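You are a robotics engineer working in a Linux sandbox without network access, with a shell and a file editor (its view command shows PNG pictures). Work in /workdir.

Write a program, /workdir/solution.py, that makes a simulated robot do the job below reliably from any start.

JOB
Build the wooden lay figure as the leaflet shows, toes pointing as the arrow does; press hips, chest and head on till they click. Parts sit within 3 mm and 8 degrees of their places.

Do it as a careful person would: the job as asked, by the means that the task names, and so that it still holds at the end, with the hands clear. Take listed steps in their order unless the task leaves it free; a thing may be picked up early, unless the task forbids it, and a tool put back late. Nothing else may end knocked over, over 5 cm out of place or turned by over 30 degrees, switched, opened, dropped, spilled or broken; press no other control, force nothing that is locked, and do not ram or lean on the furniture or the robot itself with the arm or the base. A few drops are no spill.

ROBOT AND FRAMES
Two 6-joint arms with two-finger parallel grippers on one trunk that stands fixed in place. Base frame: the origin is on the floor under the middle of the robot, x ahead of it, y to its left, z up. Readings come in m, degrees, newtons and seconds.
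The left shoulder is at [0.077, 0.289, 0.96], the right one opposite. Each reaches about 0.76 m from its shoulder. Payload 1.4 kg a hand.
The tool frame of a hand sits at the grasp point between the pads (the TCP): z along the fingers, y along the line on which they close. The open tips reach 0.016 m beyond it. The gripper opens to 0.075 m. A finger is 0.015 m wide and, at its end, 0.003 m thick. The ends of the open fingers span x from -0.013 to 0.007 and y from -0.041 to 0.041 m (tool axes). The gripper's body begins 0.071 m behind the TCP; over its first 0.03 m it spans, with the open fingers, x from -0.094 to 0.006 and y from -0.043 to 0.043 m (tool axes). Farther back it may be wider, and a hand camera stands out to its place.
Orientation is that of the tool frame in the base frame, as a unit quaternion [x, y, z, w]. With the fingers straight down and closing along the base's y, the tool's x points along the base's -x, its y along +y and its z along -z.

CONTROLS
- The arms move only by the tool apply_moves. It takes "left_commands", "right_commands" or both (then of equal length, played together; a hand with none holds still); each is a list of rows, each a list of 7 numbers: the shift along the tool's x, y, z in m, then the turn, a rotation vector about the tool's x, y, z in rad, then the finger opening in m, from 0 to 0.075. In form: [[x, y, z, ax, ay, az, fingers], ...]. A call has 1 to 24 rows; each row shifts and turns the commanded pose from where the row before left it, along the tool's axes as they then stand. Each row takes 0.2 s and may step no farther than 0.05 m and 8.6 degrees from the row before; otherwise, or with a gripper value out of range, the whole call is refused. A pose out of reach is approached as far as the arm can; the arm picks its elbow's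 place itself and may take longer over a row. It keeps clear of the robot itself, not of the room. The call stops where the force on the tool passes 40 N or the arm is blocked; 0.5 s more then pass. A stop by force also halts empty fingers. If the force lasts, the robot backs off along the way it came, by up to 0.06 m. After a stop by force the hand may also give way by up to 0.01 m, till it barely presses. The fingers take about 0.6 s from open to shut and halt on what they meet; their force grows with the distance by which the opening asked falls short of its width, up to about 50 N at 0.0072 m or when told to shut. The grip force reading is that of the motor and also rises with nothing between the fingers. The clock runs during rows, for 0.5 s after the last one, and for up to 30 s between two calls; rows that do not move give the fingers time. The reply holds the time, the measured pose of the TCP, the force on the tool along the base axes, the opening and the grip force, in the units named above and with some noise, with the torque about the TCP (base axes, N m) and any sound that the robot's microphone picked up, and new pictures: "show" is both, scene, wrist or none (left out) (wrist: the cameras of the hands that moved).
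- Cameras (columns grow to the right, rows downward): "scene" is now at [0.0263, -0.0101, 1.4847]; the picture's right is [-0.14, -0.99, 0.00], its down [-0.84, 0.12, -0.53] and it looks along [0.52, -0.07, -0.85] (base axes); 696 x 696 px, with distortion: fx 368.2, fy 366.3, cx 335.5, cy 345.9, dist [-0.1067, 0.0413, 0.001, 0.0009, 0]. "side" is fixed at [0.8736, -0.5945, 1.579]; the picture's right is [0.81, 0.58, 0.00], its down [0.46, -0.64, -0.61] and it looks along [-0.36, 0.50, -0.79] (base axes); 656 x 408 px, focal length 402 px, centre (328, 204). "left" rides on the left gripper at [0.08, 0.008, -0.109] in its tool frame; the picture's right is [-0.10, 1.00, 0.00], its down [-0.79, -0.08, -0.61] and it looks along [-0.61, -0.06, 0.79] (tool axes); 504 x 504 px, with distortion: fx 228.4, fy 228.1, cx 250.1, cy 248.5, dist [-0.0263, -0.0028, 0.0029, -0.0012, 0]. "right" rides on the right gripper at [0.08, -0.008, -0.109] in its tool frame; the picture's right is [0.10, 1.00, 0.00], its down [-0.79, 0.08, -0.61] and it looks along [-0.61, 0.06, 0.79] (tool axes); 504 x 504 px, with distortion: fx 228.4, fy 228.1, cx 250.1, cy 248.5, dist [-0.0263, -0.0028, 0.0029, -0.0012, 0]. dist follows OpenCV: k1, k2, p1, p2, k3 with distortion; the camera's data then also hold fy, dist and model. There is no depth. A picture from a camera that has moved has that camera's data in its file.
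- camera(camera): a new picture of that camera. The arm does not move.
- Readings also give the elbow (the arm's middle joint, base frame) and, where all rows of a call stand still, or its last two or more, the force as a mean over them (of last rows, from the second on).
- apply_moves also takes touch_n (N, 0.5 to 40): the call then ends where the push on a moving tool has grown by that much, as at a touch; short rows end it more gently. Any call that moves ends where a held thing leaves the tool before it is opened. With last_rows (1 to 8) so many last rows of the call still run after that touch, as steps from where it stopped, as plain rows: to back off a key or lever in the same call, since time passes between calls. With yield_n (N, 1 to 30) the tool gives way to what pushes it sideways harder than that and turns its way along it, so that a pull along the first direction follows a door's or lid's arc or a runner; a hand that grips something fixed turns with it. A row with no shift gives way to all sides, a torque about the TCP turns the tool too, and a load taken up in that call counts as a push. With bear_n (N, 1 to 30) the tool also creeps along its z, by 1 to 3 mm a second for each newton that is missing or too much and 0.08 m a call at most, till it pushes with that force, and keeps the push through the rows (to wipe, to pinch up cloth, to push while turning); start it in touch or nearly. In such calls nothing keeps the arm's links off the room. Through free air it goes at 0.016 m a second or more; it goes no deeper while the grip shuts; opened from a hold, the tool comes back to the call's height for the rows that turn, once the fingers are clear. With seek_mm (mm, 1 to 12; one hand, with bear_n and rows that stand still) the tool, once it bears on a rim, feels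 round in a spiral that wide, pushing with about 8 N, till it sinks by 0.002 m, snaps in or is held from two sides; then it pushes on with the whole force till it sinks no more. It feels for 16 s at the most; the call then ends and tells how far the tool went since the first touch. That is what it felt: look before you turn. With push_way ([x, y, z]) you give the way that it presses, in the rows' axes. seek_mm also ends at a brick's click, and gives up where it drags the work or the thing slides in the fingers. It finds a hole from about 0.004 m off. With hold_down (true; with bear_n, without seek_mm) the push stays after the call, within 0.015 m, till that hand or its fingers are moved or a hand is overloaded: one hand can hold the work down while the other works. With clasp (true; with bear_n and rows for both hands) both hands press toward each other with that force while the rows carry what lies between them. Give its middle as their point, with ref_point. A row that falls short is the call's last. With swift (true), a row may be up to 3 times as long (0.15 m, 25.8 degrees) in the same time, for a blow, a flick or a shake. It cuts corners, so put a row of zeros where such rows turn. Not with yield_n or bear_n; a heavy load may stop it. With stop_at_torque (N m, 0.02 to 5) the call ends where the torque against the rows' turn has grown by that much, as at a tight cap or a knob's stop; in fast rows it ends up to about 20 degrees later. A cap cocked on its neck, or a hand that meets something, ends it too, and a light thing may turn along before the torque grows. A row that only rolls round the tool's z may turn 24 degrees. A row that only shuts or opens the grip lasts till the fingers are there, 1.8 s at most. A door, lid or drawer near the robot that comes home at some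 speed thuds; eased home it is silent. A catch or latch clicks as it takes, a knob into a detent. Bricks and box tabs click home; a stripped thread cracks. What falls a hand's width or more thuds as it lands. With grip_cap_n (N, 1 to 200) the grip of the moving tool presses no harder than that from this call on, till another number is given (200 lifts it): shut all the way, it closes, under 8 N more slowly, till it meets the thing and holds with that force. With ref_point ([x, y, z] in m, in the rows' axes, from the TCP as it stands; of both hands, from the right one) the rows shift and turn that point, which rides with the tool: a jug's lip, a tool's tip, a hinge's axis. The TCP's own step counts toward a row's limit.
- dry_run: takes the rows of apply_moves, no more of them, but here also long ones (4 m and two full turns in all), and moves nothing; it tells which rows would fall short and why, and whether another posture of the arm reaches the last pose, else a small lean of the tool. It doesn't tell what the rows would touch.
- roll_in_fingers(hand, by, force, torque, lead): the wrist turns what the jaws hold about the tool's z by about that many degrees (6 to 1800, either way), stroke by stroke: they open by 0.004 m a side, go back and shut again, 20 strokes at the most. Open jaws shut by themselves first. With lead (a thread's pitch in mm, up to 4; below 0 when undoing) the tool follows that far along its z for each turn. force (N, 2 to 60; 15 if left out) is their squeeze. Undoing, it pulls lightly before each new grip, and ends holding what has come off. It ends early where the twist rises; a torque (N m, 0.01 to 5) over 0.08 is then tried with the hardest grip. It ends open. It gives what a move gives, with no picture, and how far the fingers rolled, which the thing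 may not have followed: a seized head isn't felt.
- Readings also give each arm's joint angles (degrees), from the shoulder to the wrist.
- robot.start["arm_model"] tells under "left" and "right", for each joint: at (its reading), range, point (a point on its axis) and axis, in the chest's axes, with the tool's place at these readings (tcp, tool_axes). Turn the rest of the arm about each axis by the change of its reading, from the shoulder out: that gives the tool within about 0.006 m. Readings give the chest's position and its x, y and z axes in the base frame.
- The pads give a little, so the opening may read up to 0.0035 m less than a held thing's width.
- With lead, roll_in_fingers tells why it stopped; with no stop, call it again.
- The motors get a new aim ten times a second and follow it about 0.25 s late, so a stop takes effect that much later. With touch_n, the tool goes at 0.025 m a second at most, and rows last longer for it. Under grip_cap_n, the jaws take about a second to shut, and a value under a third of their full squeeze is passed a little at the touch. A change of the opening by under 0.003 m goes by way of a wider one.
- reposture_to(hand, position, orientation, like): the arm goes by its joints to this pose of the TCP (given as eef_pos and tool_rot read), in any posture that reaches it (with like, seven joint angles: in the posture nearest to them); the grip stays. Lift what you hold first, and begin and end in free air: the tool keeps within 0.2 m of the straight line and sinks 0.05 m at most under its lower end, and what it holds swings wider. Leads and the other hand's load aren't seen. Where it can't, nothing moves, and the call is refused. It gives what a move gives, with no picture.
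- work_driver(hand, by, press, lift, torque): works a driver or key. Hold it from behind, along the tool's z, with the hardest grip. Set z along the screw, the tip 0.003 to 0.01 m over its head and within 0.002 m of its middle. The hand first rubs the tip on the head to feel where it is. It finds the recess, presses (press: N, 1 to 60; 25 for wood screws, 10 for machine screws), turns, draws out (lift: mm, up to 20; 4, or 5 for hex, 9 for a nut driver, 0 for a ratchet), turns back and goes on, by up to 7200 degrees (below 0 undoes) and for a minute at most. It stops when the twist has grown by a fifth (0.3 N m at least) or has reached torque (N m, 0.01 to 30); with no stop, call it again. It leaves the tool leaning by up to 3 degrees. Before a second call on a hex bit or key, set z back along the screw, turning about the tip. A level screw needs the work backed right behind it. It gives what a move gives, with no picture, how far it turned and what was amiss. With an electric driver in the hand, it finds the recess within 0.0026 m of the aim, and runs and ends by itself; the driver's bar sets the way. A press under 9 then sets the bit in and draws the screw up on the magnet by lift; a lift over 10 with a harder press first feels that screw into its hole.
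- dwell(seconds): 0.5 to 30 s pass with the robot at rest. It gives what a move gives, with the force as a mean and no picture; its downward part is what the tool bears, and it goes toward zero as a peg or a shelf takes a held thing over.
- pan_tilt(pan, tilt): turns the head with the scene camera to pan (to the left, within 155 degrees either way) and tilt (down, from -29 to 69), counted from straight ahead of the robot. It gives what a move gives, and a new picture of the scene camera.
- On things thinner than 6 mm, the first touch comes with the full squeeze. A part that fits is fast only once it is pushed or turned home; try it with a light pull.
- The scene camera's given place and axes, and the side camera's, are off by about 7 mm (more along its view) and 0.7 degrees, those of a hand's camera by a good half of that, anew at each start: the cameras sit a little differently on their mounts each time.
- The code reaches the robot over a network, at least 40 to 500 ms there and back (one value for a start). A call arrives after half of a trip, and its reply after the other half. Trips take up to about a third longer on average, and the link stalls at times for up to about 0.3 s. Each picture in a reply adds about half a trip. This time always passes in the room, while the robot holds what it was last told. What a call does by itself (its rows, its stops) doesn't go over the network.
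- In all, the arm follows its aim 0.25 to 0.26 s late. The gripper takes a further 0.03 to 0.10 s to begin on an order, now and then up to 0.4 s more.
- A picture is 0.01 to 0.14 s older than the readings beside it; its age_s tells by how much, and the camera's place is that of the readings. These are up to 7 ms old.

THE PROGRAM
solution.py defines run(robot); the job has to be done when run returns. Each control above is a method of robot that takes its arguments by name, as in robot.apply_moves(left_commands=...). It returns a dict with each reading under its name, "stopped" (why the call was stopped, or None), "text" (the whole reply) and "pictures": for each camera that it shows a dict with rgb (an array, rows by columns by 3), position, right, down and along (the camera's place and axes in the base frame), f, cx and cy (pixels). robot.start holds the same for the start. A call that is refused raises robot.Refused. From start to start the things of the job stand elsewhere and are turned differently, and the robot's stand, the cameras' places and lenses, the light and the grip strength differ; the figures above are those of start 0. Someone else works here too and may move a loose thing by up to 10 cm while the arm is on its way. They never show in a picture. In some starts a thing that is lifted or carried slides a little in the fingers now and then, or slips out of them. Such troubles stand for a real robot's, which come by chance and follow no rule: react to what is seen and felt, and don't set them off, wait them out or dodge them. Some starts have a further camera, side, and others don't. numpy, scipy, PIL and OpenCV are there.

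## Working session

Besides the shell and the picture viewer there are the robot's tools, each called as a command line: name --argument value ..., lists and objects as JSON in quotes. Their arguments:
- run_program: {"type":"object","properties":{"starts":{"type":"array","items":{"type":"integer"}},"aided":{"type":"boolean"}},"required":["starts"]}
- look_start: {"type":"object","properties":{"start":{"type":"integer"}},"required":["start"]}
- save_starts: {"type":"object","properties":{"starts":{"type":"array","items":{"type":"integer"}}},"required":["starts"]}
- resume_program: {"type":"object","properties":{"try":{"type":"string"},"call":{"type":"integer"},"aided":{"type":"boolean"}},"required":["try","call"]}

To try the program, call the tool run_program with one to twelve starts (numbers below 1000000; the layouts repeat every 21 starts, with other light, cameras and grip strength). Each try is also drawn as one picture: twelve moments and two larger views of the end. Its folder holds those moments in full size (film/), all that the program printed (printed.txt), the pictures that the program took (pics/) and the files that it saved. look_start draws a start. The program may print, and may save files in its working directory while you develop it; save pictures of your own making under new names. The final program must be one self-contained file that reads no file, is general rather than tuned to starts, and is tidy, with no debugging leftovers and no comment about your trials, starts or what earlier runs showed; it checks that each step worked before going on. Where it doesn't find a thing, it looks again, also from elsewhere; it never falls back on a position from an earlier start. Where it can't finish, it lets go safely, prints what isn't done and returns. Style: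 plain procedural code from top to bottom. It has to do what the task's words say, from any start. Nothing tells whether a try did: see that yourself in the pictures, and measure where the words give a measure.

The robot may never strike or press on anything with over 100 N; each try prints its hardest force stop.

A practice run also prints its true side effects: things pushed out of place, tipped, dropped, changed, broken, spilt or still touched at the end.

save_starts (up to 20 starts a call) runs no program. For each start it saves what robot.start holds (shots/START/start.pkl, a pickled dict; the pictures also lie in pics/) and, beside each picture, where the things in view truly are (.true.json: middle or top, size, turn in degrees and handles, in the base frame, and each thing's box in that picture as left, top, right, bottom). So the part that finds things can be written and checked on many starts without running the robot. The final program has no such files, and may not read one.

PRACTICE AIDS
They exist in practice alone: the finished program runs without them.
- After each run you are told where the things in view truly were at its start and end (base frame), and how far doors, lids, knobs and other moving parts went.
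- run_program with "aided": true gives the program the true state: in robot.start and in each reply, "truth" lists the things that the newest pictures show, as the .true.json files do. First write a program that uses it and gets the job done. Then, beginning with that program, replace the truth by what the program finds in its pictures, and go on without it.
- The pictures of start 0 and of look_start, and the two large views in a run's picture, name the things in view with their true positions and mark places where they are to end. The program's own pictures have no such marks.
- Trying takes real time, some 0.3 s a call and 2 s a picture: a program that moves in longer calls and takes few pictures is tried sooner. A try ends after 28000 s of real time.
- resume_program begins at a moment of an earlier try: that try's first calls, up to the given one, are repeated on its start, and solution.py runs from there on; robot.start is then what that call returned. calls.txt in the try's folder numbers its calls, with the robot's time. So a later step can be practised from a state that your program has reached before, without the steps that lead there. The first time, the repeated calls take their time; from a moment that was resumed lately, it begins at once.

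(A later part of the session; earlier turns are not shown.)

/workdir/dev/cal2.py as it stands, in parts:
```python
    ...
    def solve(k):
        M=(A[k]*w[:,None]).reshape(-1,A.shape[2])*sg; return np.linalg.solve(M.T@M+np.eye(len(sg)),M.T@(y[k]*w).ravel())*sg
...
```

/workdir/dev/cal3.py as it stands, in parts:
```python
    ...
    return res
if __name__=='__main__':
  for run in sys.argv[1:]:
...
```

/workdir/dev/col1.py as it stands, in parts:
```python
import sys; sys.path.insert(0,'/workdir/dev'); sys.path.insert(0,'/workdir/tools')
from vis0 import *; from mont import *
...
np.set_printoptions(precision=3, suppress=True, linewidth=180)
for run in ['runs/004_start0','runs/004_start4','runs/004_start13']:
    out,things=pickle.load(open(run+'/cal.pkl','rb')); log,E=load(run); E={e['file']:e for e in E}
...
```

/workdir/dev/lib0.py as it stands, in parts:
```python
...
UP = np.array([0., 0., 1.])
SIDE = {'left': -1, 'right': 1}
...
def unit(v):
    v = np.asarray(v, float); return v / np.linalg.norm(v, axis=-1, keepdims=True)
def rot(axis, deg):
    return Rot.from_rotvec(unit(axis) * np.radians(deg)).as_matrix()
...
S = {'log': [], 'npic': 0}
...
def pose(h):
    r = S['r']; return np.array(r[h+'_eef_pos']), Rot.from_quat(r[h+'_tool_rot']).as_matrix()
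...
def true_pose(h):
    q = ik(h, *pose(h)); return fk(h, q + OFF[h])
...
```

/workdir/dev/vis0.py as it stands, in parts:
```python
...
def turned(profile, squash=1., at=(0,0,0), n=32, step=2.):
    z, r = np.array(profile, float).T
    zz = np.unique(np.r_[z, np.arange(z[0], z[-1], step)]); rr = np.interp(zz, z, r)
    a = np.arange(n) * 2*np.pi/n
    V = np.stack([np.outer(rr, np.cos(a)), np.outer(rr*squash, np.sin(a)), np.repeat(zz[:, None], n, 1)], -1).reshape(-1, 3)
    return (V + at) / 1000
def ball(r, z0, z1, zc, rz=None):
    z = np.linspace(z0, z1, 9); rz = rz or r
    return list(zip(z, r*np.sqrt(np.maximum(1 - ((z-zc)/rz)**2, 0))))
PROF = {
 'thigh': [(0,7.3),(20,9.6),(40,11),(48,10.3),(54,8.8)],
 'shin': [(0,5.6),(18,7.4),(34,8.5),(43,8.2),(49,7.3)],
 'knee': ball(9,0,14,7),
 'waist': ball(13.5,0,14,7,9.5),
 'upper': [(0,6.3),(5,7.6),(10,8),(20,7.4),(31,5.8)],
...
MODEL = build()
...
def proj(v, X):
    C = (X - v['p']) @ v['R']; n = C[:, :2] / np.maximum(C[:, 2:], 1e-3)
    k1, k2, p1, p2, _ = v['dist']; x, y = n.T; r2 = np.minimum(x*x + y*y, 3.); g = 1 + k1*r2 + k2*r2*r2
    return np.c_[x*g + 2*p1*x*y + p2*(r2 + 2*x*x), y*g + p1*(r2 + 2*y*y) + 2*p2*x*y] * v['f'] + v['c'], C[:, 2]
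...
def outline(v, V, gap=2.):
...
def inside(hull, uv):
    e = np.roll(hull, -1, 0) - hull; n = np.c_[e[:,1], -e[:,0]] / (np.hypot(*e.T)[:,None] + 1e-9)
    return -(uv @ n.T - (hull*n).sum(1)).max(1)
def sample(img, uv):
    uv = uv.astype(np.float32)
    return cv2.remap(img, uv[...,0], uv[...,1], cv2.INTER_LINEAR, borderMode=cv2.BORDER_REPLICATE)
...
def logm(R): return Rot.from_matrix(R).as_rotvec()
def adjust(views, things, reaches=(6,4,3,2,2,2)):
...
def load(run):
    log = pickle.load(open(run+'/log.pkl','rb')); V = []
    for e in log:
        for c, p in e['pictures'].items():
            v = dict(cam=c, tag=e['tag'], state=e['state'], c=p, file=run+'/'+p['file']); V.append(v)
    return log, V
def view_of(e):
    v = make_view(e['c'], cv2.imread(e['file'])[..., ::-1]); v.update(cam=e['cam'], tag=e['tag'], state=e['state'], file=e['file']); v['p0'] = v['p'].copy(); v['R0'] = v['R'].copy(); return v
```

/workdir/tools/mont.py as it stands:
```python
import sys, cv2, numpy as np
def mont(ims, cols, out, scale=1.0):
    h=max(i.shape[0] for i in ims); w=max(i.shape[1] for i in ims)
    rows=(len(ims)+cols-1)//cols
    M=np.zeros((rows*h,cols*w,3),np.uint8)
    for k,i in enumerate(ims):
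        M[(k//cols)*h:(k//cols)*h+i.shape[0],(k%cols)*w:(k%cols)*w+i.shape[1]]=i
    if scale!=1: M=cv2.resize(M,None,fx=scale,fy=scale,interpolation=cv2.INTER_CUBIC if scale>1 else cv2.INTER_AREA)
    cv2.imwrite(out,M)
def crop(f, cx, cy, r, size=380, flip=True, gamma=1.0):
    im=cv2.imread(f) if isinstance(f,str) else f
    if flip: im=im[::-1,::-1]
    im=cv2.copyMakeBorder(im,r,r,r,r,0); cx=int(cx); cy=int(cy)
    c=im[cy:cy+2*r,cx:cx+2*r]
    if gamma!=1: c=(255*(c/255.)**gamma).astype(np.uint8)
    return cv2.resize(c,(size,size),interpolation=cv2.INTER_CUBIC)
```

View /workdir/view/a.png

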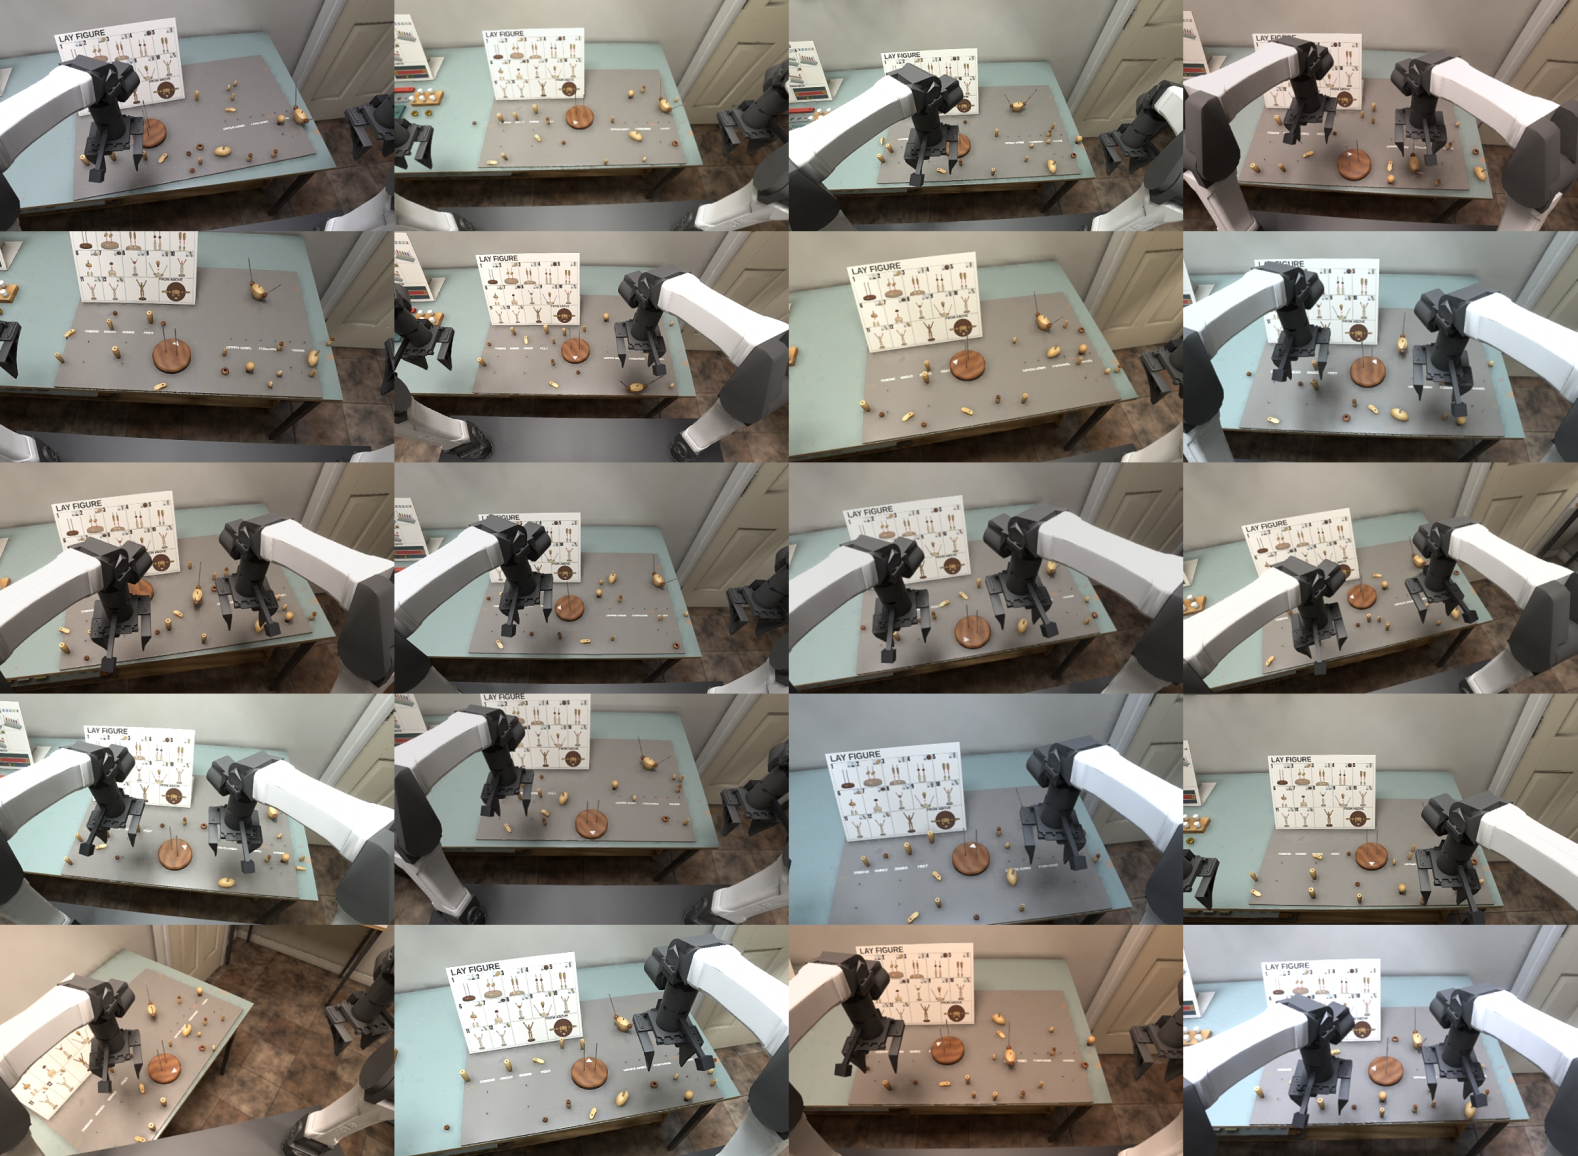

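```bash
cd /workdir; cat > dev/fit1.py <<'E'
import sys; sys.path.insert(0,'/workdir/dev'); sys.path.insert(0,'/workdir/tools')
import vis0
from vis0 import *; from mont import *
from scipy.optimize import least_squares
np.set_printoptions(precision=2, suppress=True, linewidth=180)
def more(v):
    im=v['wb']; L=np.log(cv2.GaussianBlur(im,(0,0),.7))
    sat=L[...,0]-L[...,2]; red=L[...,0]-2*L[...,1]+L[...,2]
    wood=np.clip((sat-.14)/.22,0,1); dark=wood*np.clip((red+.1)/.11,0,1)
    v['mat']=[wood-dark,dark]; v['wood']=wood
    v['col']=im@np.array([[1,1,0],[0,-2,.3],[-1,1,0]],np.float32)
    del v['wb']; return v
def edges2(v,uv,n,reach,m):
    t=np.arange(-reach-3,reach+3.01,.5); P=uv[:,None]+n[:,None]*t[None,:,None]
    C=sample(v['col'],P); M=(sample(v['mat'][m],P)+sample(v['wood'],P))/2
    fore=(C[:,1:-11]+C[:,3:-9])/2; back=(C[:,9:-3]+C[:,11:-1])/2
    pin=(M[:,0:-12]+M[:,2:-10])/2; pout=(M[:,10:-2]+M[:,12:])/2
    D=fore-back; g=((C[:,5:-7]-C[:,7:-5])*D).sum(2); con=np.linalg.norm(D,axis=2)
    tt=t[6:-6]; sc=np.sqrt(np.maximum(g,0))**.7*pin*np.maximum(pin-pout+.08,0)*(1-.4*(tt/(reach+1))**2)
    k=sc.argmax(1); r=np.arange(len(k)); win=k[:,None]+6+np.arange(-4,5)
    G=np.maximum(((C[r[:,None],win-1]-C[r[:,None],win+1])*D[r,k][:,None]).sum(2),0)**2
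    d=(G*t[win]).sum(1)/(G.sum(1)+1e-6); h,w=v['wood'].shape
    ok=(pin[r,k]>.5)&(pin[r,k]-pout[r,k]>.2)&(con[r,k]>8)&(uv>3).all(1)&(uv[:,0]<w-4)&(uv[:,1]<h-4)
    return d,ok
def lathe(z,r,sq=1.,at=(0,0,0)): return turned(list(zip(z,r)),sq,at,n=48,step=100)
def sph(c,r): return turned(ball(r,-r,r,0),1,c,n=24,step=100) if 0 else (np.array(c)+r*FIB)/1000
i=np.arange(300)+.5; FIB=np.c_[np.cos(i*2.39996)*np.sqrt(1-(1-i/150)**2),np.sin(i*2.39996)*np.sqrt(1-(1-i/150)**2),1-i/150]
def footv(p):
    Y=[-21,-17,-10,-3,3,9,15,21]; out=[]
    for k,y in enumerate(Y):
        w,wt,h=p[3*k:3*k+3]; out+=[(s*w,y,0) for s in(-1,1)]+[(s*w,y,h*.5) for s in(-1,1)]+[(s*wt,y,h) for s in(-1,1)]
    return np.array(out)/1000
FR=np.linspace(0,1,9)
PAR={
 'thigh':([54]+list(np.interp(FR*54,*zip(*PROF['thigh']))),lambda p:[(0,lathe(FR*p[0],p[1:]))]),
 'shin':([49]+list(np.interp(FR*49,*zip(*PROF['shin']))),lambda p:[(0,lathe(FR*p[0],p[1:]))]),
 'fore':([35]+list(np.interp(FR*35,*zip(*PROF['fore']))),lambda p:[(0,lathe(FR*p[0],p[1:]))]),
 'knee':([14]+list(np.interp(FR*14,*zip(*PROF['knee']))),lambda p:[(1,lathe(FR*p[0],p[1:]))]),
 'waist':([14]+list(np.interp(FR*14,*zip(*PROF['waist']))),lambda p:[(1,lathe(FR*p[0],p[1:]))]),
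 'hand':([29,.72]+list(np.interp(FR*29,*zip(*PROF['hand']))),lambda p:[(0,lathe(FR*p[0],p[2:],p[1]))]),
 'upper':([31,42]+list(np.interp(FR*31,*zip(*PROF['upper'])))+[5,6.6,7,6.6,5],lambda p:[(0,lathe(FR*p[0],p[2:11])),(1,lathe(p[0]+FR[::2]*(p[1]-p[0]),p[11:]))]),
 'stand':([12,15,62,62,59],lambda p:[(1,turned([(0,p[2]),(p[0],p[3]),(p[1],p[4])],n=128,step=100))]),
 'foot':([6.5,6,9,7,6,13,8,7,13,8.5,7,13,9,7,10,8.5,7,8,7,6,6.5,4.5,4,5],lambda p:[(0,footv(p))]),
 'hips':([29,.54,24,27,30,31,30,28,25,19,10],lambda p:[(0,lathe(FR*p[0],p[2:],p[1]))]),
 'head':([10,48,1,6.7,5.8,6,9.5,11.8,13,13.5,13.3,12,9.5,3],lambda p:[(0,lathe(p[0]+(1-np.cos(FR*np.pi))/2*(p[1]-p[0]),p[5:],p[2])),(1,lathe([0,p[0]+1],p[3:5]))]),
 'chest':([42,50,.6,18,21,24,27,29,30,30,9,35,44,8],lambda p:[(0,lathe(list(np.linspace(0,1,7)*p[0])+[p[1]],p[3:11],p[2]))]+[(1,sph((s*p[11],0,p[12]),p[13])) for s in(-1,1)]),
}
CUR={k:np.array(v[0],float) for k,v in PAR.items()}
def setmodel():
    for k in PAR: S_=PAR[k][1](CUR[k]); MODEL[k]=[V for m,V in S_]; MATS[k]=[m for m,V in S_]
MATS={}; setmodel()
def measure2(v,things,reach,bias=.4):
    O=[(i,j,outline(v,V@t['R'].T+t['p'],1.5)) for i,t in enumerate(things) for j,V in enumerate(MODEL[t['kind']])]
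    O=[o for o in O if o[2]]; out=[]
    for i,j,o in O:
        keep=np.ones(len(o['uv']),bool); lo,hi=o['hull'].min(0)-4,o['hull'].max(0)+4
        for a,b,q in O:
            if q is not o and (q['hull'].min(0)<hi).all() and (q['hull'].max(0)>lo).all(): keep&=inside(q['hull'],o['uv'])<(-1 if i==a else -3)
        if keep.sum()<3: continue
        d,ok=edges2(v,o['uv'][keep],o['n'][keep],reach,MATS[things[i]['kind']][j])
        if ok.sum()>2: out.append((i,o['X'][keep][ok],o['n'][keep][ok],d[ok]+bias,o['uv'][keep][ok],j))
    return out
vis0.measure=lambda v,t,r:[m[:5] for m in measure2(v,t,r)]
def scene0():
    out,things=pickle.load(open('runs/004_start0/cal.pkl','rb')); log,E=load('runs/004_start0'); E={e['file']:e for e in E}; views=[]
    for o in out[::2]:
        v=more(view_of(E[o['file']])); v['p']=v['p0']=o['cp']; v['R']=v['R0']=o['cR']; v['sig']=[.002]*3+[.01]*3; views.append(v)
    for k,x,y,a in (('hips',.4408,-.1856,94),('head',.5395,-.4216,0),('chest',.5414,-.4957,14.6)):
        things.append(dict(kind=k,p=np.array([x,y,.739]),R=rot(UP,a),sig=[.003,.003,1e-5,1e-4,1e-4,.1 if k!='head' else 1e-4]))
    for t in things: t['sig']=list(t['sig'][:2])+[1e-5,1e-4,1e-4,t['sig'][5]]
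    ex=[e for e in load('runs/003_start0')[1] if e['cam'] in SIDE and e['tag'] not in('start','leaf')]+[e for e in load('runs/005_start0')[1] if e['cam']=='right' and e['tag'] in('upper_pre','upper_at','hips_pre','head_pre','chest_pre')]
    for e in ex:
        v=more(view_of(e)); h=e['cam']; S['r']=v['state']; p,R=pose(h); pt,Rt=true_pose(h)
        v['p']=pt+Rt@R.T@(v['p']-p); v['R']=Rt@R.T@v['R']; v['p0']=v['p']; v['R0']=v['R']; v['sig']=[.008]*3+[.03]*3
        n,b,m,sd=adjust([v],[dict(t,sig=[1e-5]*6) for t in things],(14,10,8,6,4,3,2)); print(e['file'],n,round(m,2),sd[0,:3]*1e3)
        if n>60 and m<.6: views.append(v)
    return views,things
if __name__=='__main__':
    views,things=scene0()
    for it in range(4):
        print(adjust(views,things,(3,2))[:3])
        M=[(v,measure2(v,things,3 if it<2 else 2)) for v in views]
        for k in PAR:
            obs=[(v,things[i],j,uv+n*d[:,None],n) for v,m in M for i,X,n,d,uv,j in m if things[i]['kind']==k]
            def res(p):
                P=PAR[k][1](p); r=[]
                for v,t,j,uv,n in obs:
                    u,z=proj(v,P[j][1]@t['R'].T+t['p']); r.append(inside(cv2.convexHull(u.astype(np.float32))[:,0].astype(float),uv))
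                return np.r_[np.concatenate(r),(p-np.array(PAR[k][0]))*np.where(np.array(PAR[k][0])<1.5,10,.7)]
            for _ in range(2):
                p=CUR[k]; r=res(p); st=np.where(np.array(PAR[k][0])<1.5,.01,.15); J=np.array([(res(p+st[a]*np.eye(len(p))[a])-r)/st[a] for a in range(len(p))]).T
                w=1/(1+(r/.6)**2); w[-len(p):]=1; CUR[k]=p-np.linalg.solve(J.T@(J*w[:,None]),J.T@(w*r))
            if it==3: print(k,len(r),np.median(abs(r)).round(2),CUR[k])
        setmodel()
    pickle.dump((CUR,[dict(file=v['file'],p=v['p'],R=v['R']) for v in views],things),open('dev/fit1.pkl','wb'))
    print([(t['kind'],t['p'].round(4).tolist(),np.degrees(logm(t['R'])[2]).round(1)) for t in things[-3:]])
E
time OMP_NUM_THREADS=1 python dev/fit1.py
```

```text
runs/003_start0/p010_left_stand.png 615 0.33 [0.6  0.35 0.41]
runs/003_start0/p011_left_stand.png 707 0.57 [0.2  0.11 0.17]
runs/003_start0/p012_left_thigh.png 495 0.47 [0.29 0.15 0.2 ]
runs/003_start0/p013_left_shin.png 668 0.49 [0.26 0.12 0.18]
runs/003_start0/p014_right_wide.png 621 0.56 [0.27 0.2  0.24]
runs/003_start0/p015_right_hips.png 659 0.42 [0.14 0.13 0.12]
runs/003_start0/p016_right_hips.png 679 0.48 [0.07 0.1  0.12]
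runs/003_start0/p017_right_balls.png 574 0.41 [0.12 0.1  0.26]
runs/003_start0/p018_right_uarm.png 525 0.45 [0.11 0.11 0.18]
runs/003_start0/p019_right_head.png 359 0.54 [0.26 0.3  0.55]
runs/003_start0/p020_right_chest.png 325 0.53 [0.41 0.43 0.74]
runs/003_start0/p021_right_foot.png 258 0.31 [0.23 0.4  0.48]
runs/003_start0/p022_right_hands.png 163 0.49 [0.18 0.16 0.3 ]
runs/005_start0/p004_right_upper_pre.png 751 0.47 [0.12 0.12 0.18]
runs/005_start0/p005_right_upper_at.png 693 0.5 [0.08 0.09 0.14]
runs/005_start0/p025_right_hips_pre.png 343 0.53 [0.6  0.29 0.57]
runs/005_start0/p039_right_head_pre.png 425 0.54 [0.29 0.24 0.39]
runs/005_start0/p046_right_chest_pre.png 187 1.12 [0.72 0.39 0.51]
(18151, np.float64(-0.026787871297058397), np.float64(0.39879242617394106))
(18149, np.float64(-0.006070678020368925), np.float64(0.19536991082884497))
(18137, np.float64(0.006994183004098653), np.float64(0.16085413156268735))
(18149, np.float64(0.00660194539101), np.float64(0.14927042627692222))
thigh 1619 0.11 [54.06  6.68  7.54  8.67  9.39  9.98 10.48 10.52  9.86  8.3 ]
shin 1997 0.13 [49.15  5.66  6.05  6.72  7.23  7.57  8.09  8.18  7.77  6.29]
fore 1738 0.13 [35.17  5.79  6.61  6.79  6.64  6.37  6.04  5.71  5.    4.71]
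knee 1284 0.17 [14.12  5.77  6.79  7.64  8.12  8.28  8.04  7.56  6.33  4.68]
waist 886 0.18 [13.47  8.61 10.2  11.57 12.46 12.8  12.52 12.03 11.02  8.86]
hand 903 0.12 [29.24  0.75  5.4   6.31  8.    8.5   8.89  8.61  8.04  6.61  3.07]
upper 1719 0.12 [31.34 42.05  6.18  7.15  7.79  7.83  7.88  7.66  7.28  6.36  6.46  4.86  6.69  7.09  6.72  5.3 ]
stand 1961 0.18 [13.75 19.8  62.35 62.12 56.56]
foot 2203 0.19 [ 4.4   4.33  4.88  6.21  4.22  7.13  8.43  7.87  8.15  8.43  6.16 11.59  8.1   6.41 13.02  7.54  7.    8.    6.96  6.84 11.04  1.89  1.87  6.01]
hips 1295 0.19 [30.02  0.55 23.77 26.85 29.62 29.8  29.59 27.93 24.96 21.8  10.64]
head 1021 0.14 [12.06 46.04  0.99  7.55  6.42  6.    8.01 10.36 12.37 13.52 13.34 11.38  8.12  3.98]
chest 1669 0.19 [45.85 53.4   0.6  18.38 21.   24.46 26.19 28.44 28.86 27.4  13.82 32.85 42.96  9.38]
[('hips', [0.4421, -0.1828, 0.739], np.float64(89.6)), ('head', [0.5386, -0.4206, 0.739], np.float64(0.0)), ('chest', [0.5412, -0.495, 0.739], np.float64(15.4))]
real	0m14.484s
user	0m13.920s
sys	0m0.476s
```

```bash
cd /workdir; sed -i "s/Y=\[-21,-17,-10,-3,3,9,15,21\]/Y=[21,17,10,3,-3,-9,-15,-21]/; s/'stand':(\[12,15,62,62,59\]/'stand':([14,20,62,62,57]/; s/'hips':(\[29,/'hips':([30,/; s/'chest':(\[42,50,/'chest':([45,53,/; s/30,30,9,35,44,8\]/30,29,13,33,43,9]/; s/'head':(\[10,48,1,6.7,5.8/'head':([12,46,1,7.5,6.4/; s/-.1856,94)/-.1836,90)/; s/n>60 and m<.6/n>60 and m<1.2/" dev/fit1.py; OMP_NUM_THREADS=1 python dev/fit1.py | tail -15; cat > dev/fit1v.py <<'E'
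import sys; sys.path.insert(0,'/workdir/dev')
from fit1 import *; import fit1
C,VP,things=pickle.load(open('dev/fit1.pkl','rb')); CUR.update(C); setmodel()
E={e['file']:e for r in('003_start0','004_start0','005_start0') for e in load('runs/'+r)[1]}
V=[]
for o in VP:
    v=more(view_of(E[o['file']])); v['p']=o['p']; v['R']=o['R']; V.append(v)
def tile(v,t,extra=1.25,size=250):
    X=np.vstack(MODEL[t['kind']])@t['R'].T+t['p']; uv,z=proj(v,X); c=(uv.min(0)+uv.max(0))/2; r=max(np.ptp(uv,axis=0))/2*extra; k=size/2/r
    A=np.array([[-k,0,size/2+k*c[0]],[0,-k,size/2+k*c[1]]]); im=cv2.warpAffine((255*(v['rgb'][...,::-1]/255.)**.75).astype(np.uint8),A,(size,size),flags=cv2.INTER_CUBIC)
    for P in MODEL[t['kind']]:
        o=outline(v,P@t['R'].T+t['p'])
        if o: cv2.polylines(im,[np.round((o['hull']@A[:,:2].T+A[:,2])*16).astype(np.int32)],True,(0,255,0),1,cv2.LINE_AA,4)
    return im
def best(kind,n):
    L=[]
    for v in V:
        for i,X,nn,d,uv,j in measure2(v,things,2):
            if things[i]['kind']==kind and j==0: L.append((np.linalg.norm(things[i]['p']-v['p'])/min(len(d),60)**.5,len(L),v,things[i]))
    return [tile(v,t) for _,_,v,t in sorted(L)[:n]]
if __name__=='__main__':
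    mont(best('foot',6)+best('hips',6)+best('chest',6)+best('head',2)+best('stand',2)+best('knee',2),6,'view/a.png')
E
OMP_NUM_THREADS=1 python dev/fit1v.py
```

```text
(18407, np.float64(-0.002952628090564513), np.float64(0.1482784299833712))
(18427, np.float64(0.002477643892621062), np.float64(0.1449311611914178))
thigh 1619 0.1 [54.41  6.55  7.6   8.63  9.37  9.97 10.48 10.54  9.89  8.31]
shin 2006 0.12 [49.5   5.51  6.12  6.68  7.21  7.54  8.07  8.19  7.79  6.29]
fore 1735 0.12 [35.26  5.68  6.59  6.81  6.66  6.39  6.01  5.74  5.    4.71]
knee 1286 0.17 [14.25  5.71  6.72  7.6   8.13  8.28  8.05  7.56  6.29  4.63]
waist 886 0.18 [13.58  8.45 10.12 11.52 12.43 12.8  12.54 12.05 11.06  8.9 ]
hand 901 0.12 [29.19  0.75  5.4   6.31  8.04  8.22  8.92  8.62  8.07  6.68  3.25]
upper 1748 0.13 [31.34 42.02  6.2   7.17  7.78  7.7   7.86  7.66  7.28  6.36  6.46  4.89  6.69  7.09  6.7   5.3 ]
stand 1960 0.16 [14.44 20.38 61.99 62.09 56.53]
foot 2229 0.17 [ 3.23  2.82  7.06  6.42  5.12 12.45  7.28  6.55 13.15  7.76  6.05 13.29  8.06  6.82 11.01  8.24  8.35  7.73  6.59  5.4   7.14  2.97  4.11  4.03]
hips 1294 0.19 [30.14  0.55 23.71 26.84 29.49 29.8  29.56 27.99 24.96 21.79 10.52]
head 1124 0.15 [13.25 45.88  0.98  7.51  6.44  6.    8.84 10.88 12.69 13.69 13.38 11.36  8.19  4.22]
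chest 1789 0.2 [46.09 53.32  0.6  18.32 21.   24.46 27.   28.49 28.75 27.31 14.29 32.82 42.95  9.38]
[('hips', [0.4422, -0.1827, 0.739], np.float64(89.6)), ('head', [0.5386, -0.4206, 0.739], np.float64(0.0)), ('chest', [0.541, -0.4947, 0.739], np.float64(15.5))]
```

View /workdir/view/a.png

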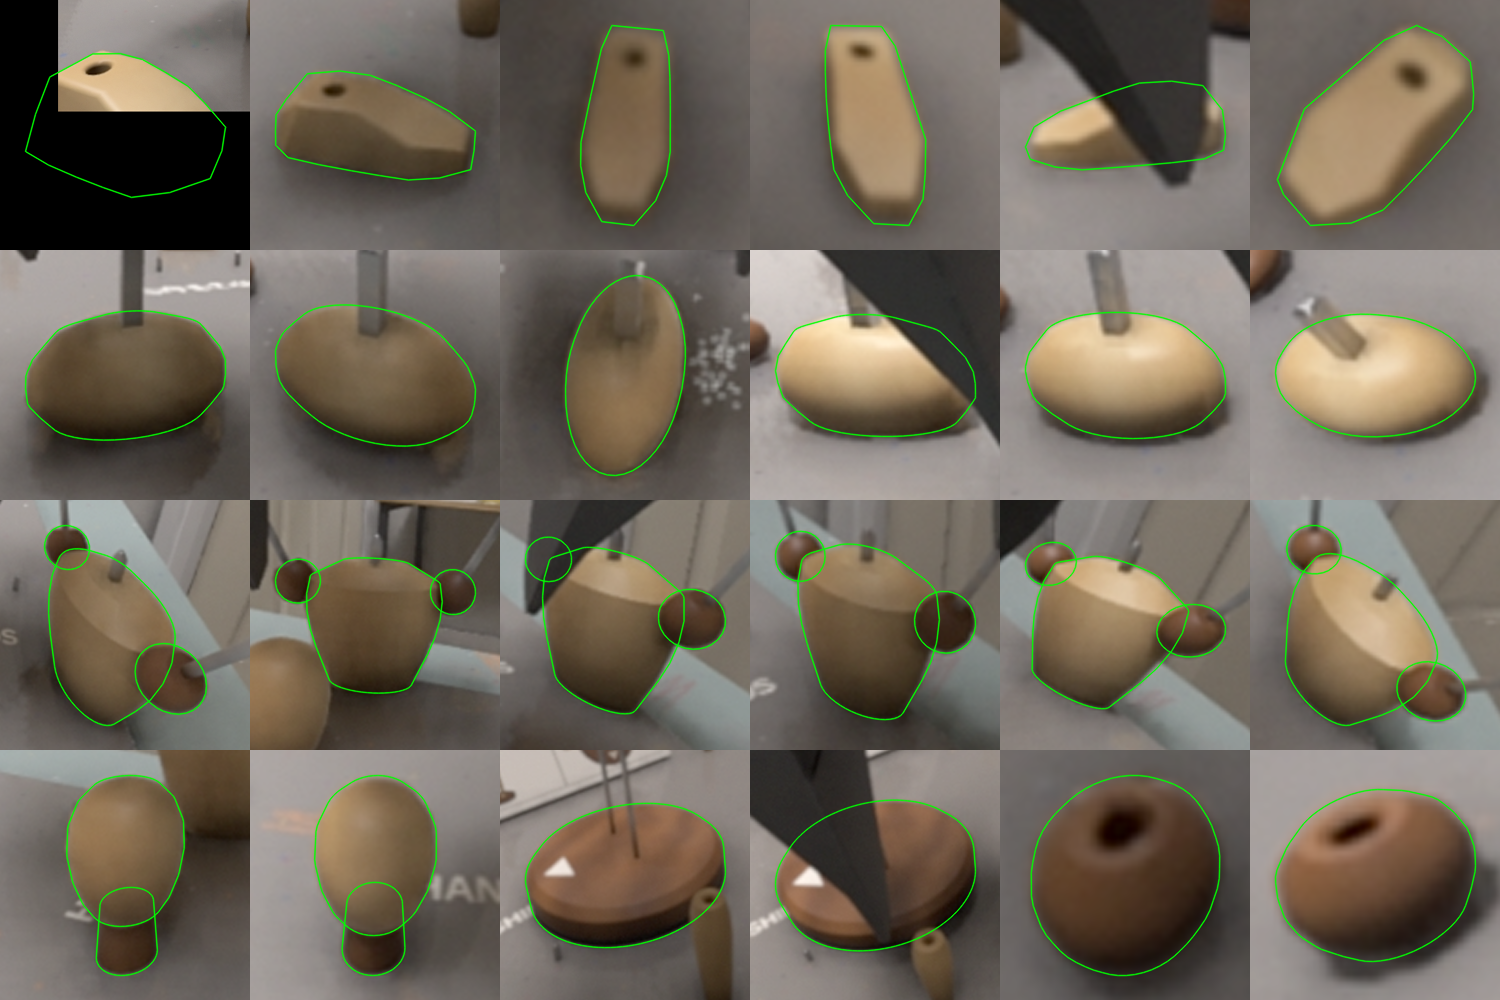

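```bash
cd /workdir; cat > dev/fit2.py <<'E'
import sys; sys.path.insert(0,'/workdir/dev')
from fit1v import *
def ortho(v,t,origin,e1,e2,r1,r2,px=.2):
    a=np.arange(r1[0],r1[1],px); b=np.arange(r2[1],r2[0],-px); A,B=np.meshgrid(a,b)
    X=((np.array(origin)+A[...,None]*e1+B[...,None]*e2)/1000).reshape(-1,3)@t['R'].T+t['p']
    uv=proj(v,X)[0].reshape(*A.shape,2).astype(np.float32)
    im=cv2.remap((255*(v['rgb'][...,::-1]/255.)**.75).astype(np.uint8),uv[...,0],uv[...,1],cv2.INTER_CUBIC)
    for x in range(int(np.ceil(r1[0]/10))*10,int(r1[1]),10):
        for y in range(int(np.ceil(r2[0]/10))*10,int(r2[1]),10): cv2.circle(im,(int((x-r1[0])/px),int((r2[1]-y)/px)),1 if x%50 or y%50 else 3,(0,255,0),-1)
    return im
ex,ey,ez=np.eye(3)
def rank(t,nrm,c,n):
    X=t['p']+t['R']@np.array(c)/1000; L=[]
    for k,v in enumerate(V):
        uv,z=proj(v,X[None]); d=X-v['p']
        if z[0]>0 and 30<uv[0,0]<474 and 15<uv[0,1]<300: L.append((np.linalg.norm(d)/abs(unit(d)@t['R']@nrm)**.7,k))
    return [V[k] for _,k in sorted(L)[:n]]
T={t['kind']:t for t in things}
if __name__=='__main__':
    ims=[ortho(v,T['chest'],(0,0,0),ex,ez,(-105,105),(-5,160),.42) for v in rank(T['chest'],ey,(0,0,50),3)]
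    ims+=[ortho(v,T['stand'],(0,0,0),ex,ez,(-65,65),(-5,175),.42) for v in rank(T['stand'],ey,(0,0,60),3)]
    mont(ims,3,'view/a.png')
    ims=[ortho(v,T['stand'],(0,0,20.2),ex,ey,(-65,65),(-65,65),.35) for v in rank(T['stand'],ez,(0,0,20),4)]
    ims+=[ortho(v,T['hips'],(0,0,0),ex,ez,(-35,35),(-5,65),.19) for v in rank(T['hips'],ey,(0,0,30),4)]
    F=[t for t in things if t['kind']=='foot']
    ims+=[ortho(v,f,(0,0,13.1),ex,ey,(-25,25),(-25,25),.135) for f in F for v in rank(f,ez,(0,0,13),2)]
    mont(ims,4,'view/b.png')
E
OMP_NUM_THREADS=1 python dev/fit2.py
```

```text
(no output)
```

View /workdir/view/a.png

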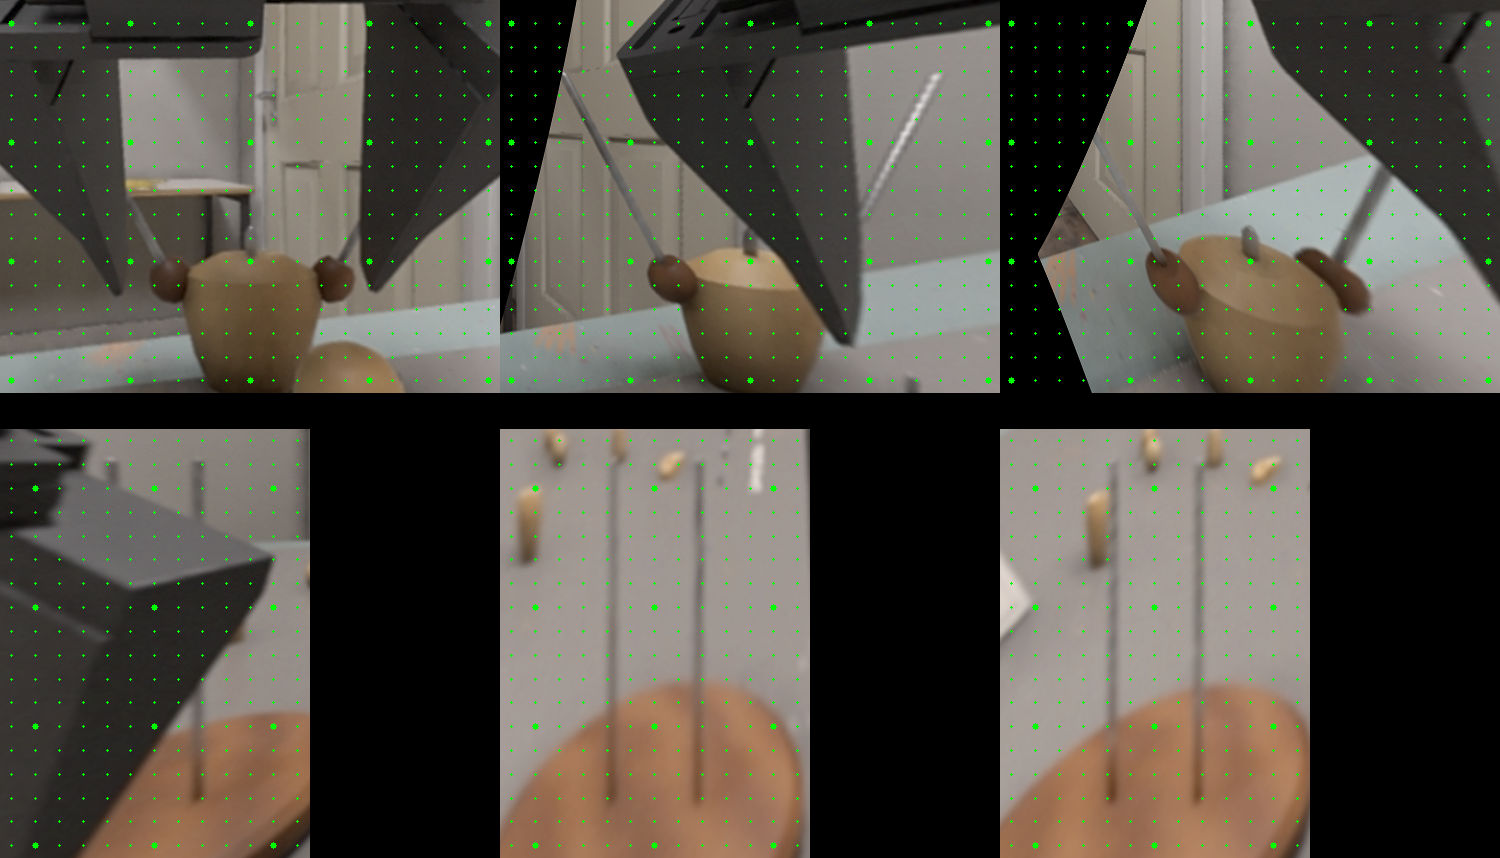

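View /workdir/view/b.png

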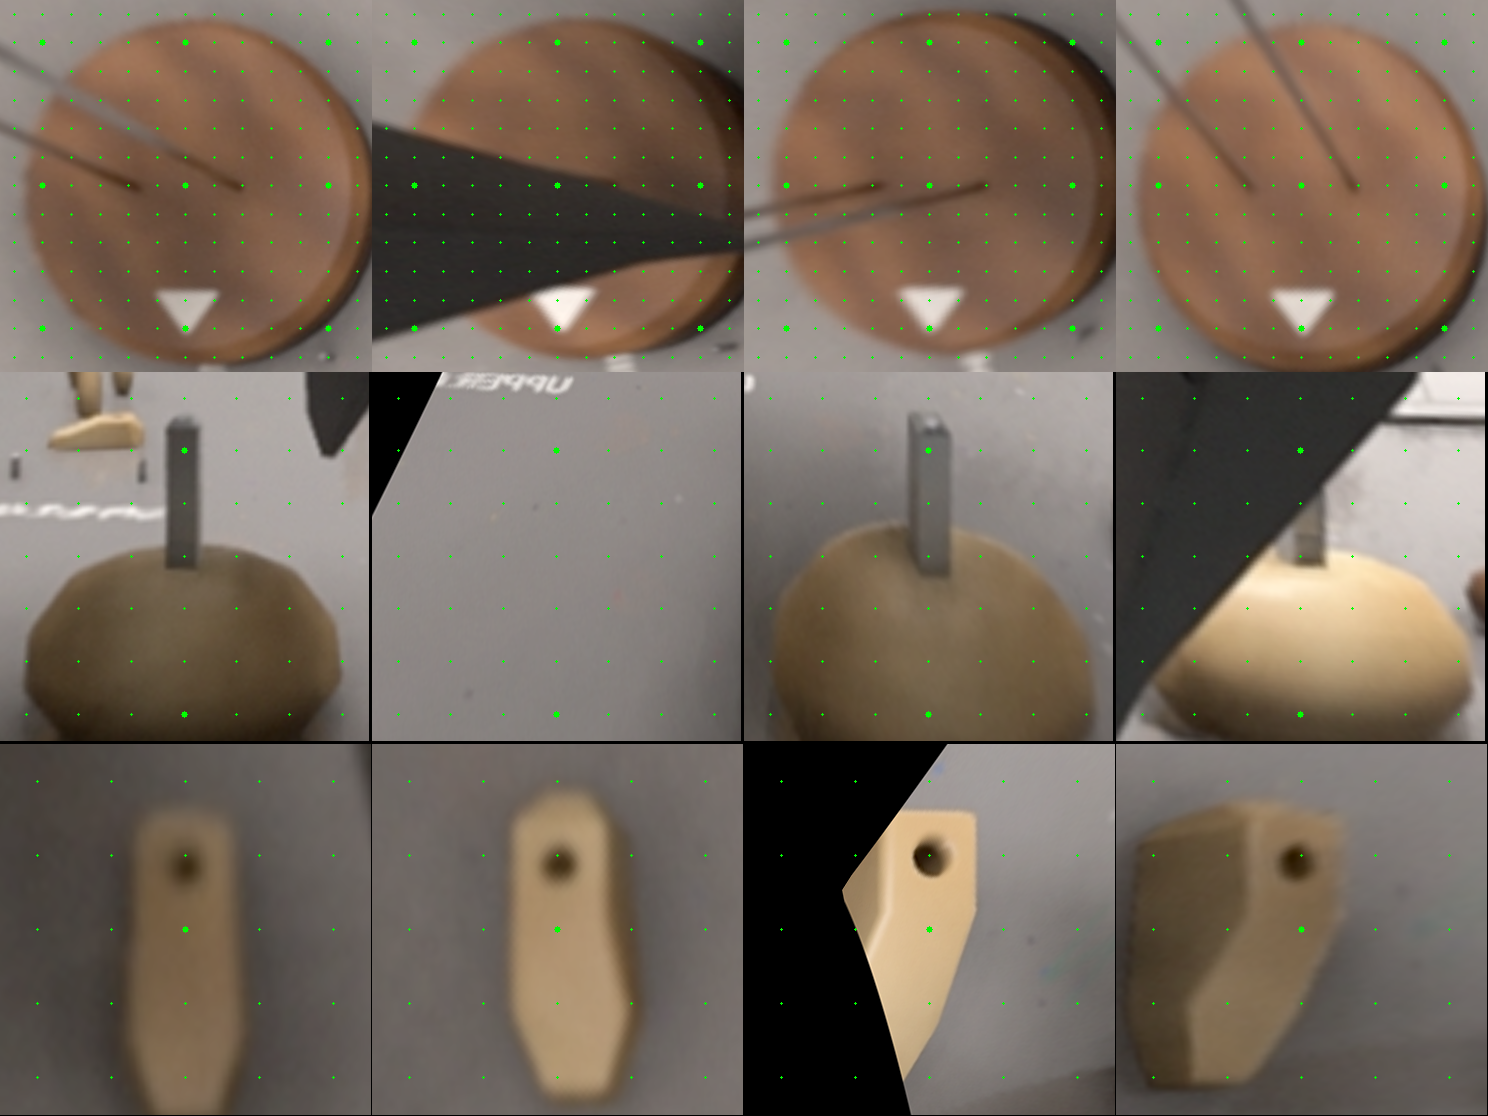

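```bash
cd /workdir; ls runs/004_start0 | grep -v _cal | tr '\n' ' '; python - <<'E'
import sys; sys.path.insert(0,'tools')
from mont import *
import glob
fs=sorted(f for f in glob.glob('runs/004_start0/p*right*') if 'cal' not in f and 'start.png' not in f)
print(fs)
def big(f,x0,y0,x1,y1,k,g=.55):
    im=cv2.imread(f)[::-1,::-1][y0:y1,x0:x1]; im=cv2.resize((255*(im/255.)**g).astype(np.uint8),None,fx=k,fy=k,interpolation=cv2.INTER_CUBIC)
    for x in range((x0+19)//20*20,x1,20):
        for y in range((y0+19)//20*20,y1,20): cv2.circle(im,(int((x-x0+.5)*k),int((y-y0+.5)*k)),1 if x%100 or y%100 else 3,(0,255,0),-1)
    return im
mont([big(f,40,0,470,310,1.8) for f in fs[:4]],2,'view/a.png')
e='runs/005_start0/'
mont([big(e+f,120,110,400,400,1.8) for f in ['p007_left_upper_show.png','p008_left_upper_show.png','p009_left_upper_show.png','p030_left_hips_show.png','p063_right_thigh_show.png','p064_right_thigh_show.png']],3,'view/b.png')
E
```

```text
cal.pkl calls.txt film film.png log.pkl p000_scene_start.png p001_right_start.png p002_left_start.png p003_side_start.png p004_scene_scene.png p037_left_grip.png p038_left_grip.png p039_left_grip.png p040_left_grip.png p041_right_grip.png p042_right_grip.png p043_right_grip.png p044_scene_grip.png pics printed.txt solution.py ['runs/004_start0/p041_right_grip.png', 'runs/004_start0/p042_right_grip.png', 'runs/004_start0/p043_right_grip.png']
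```

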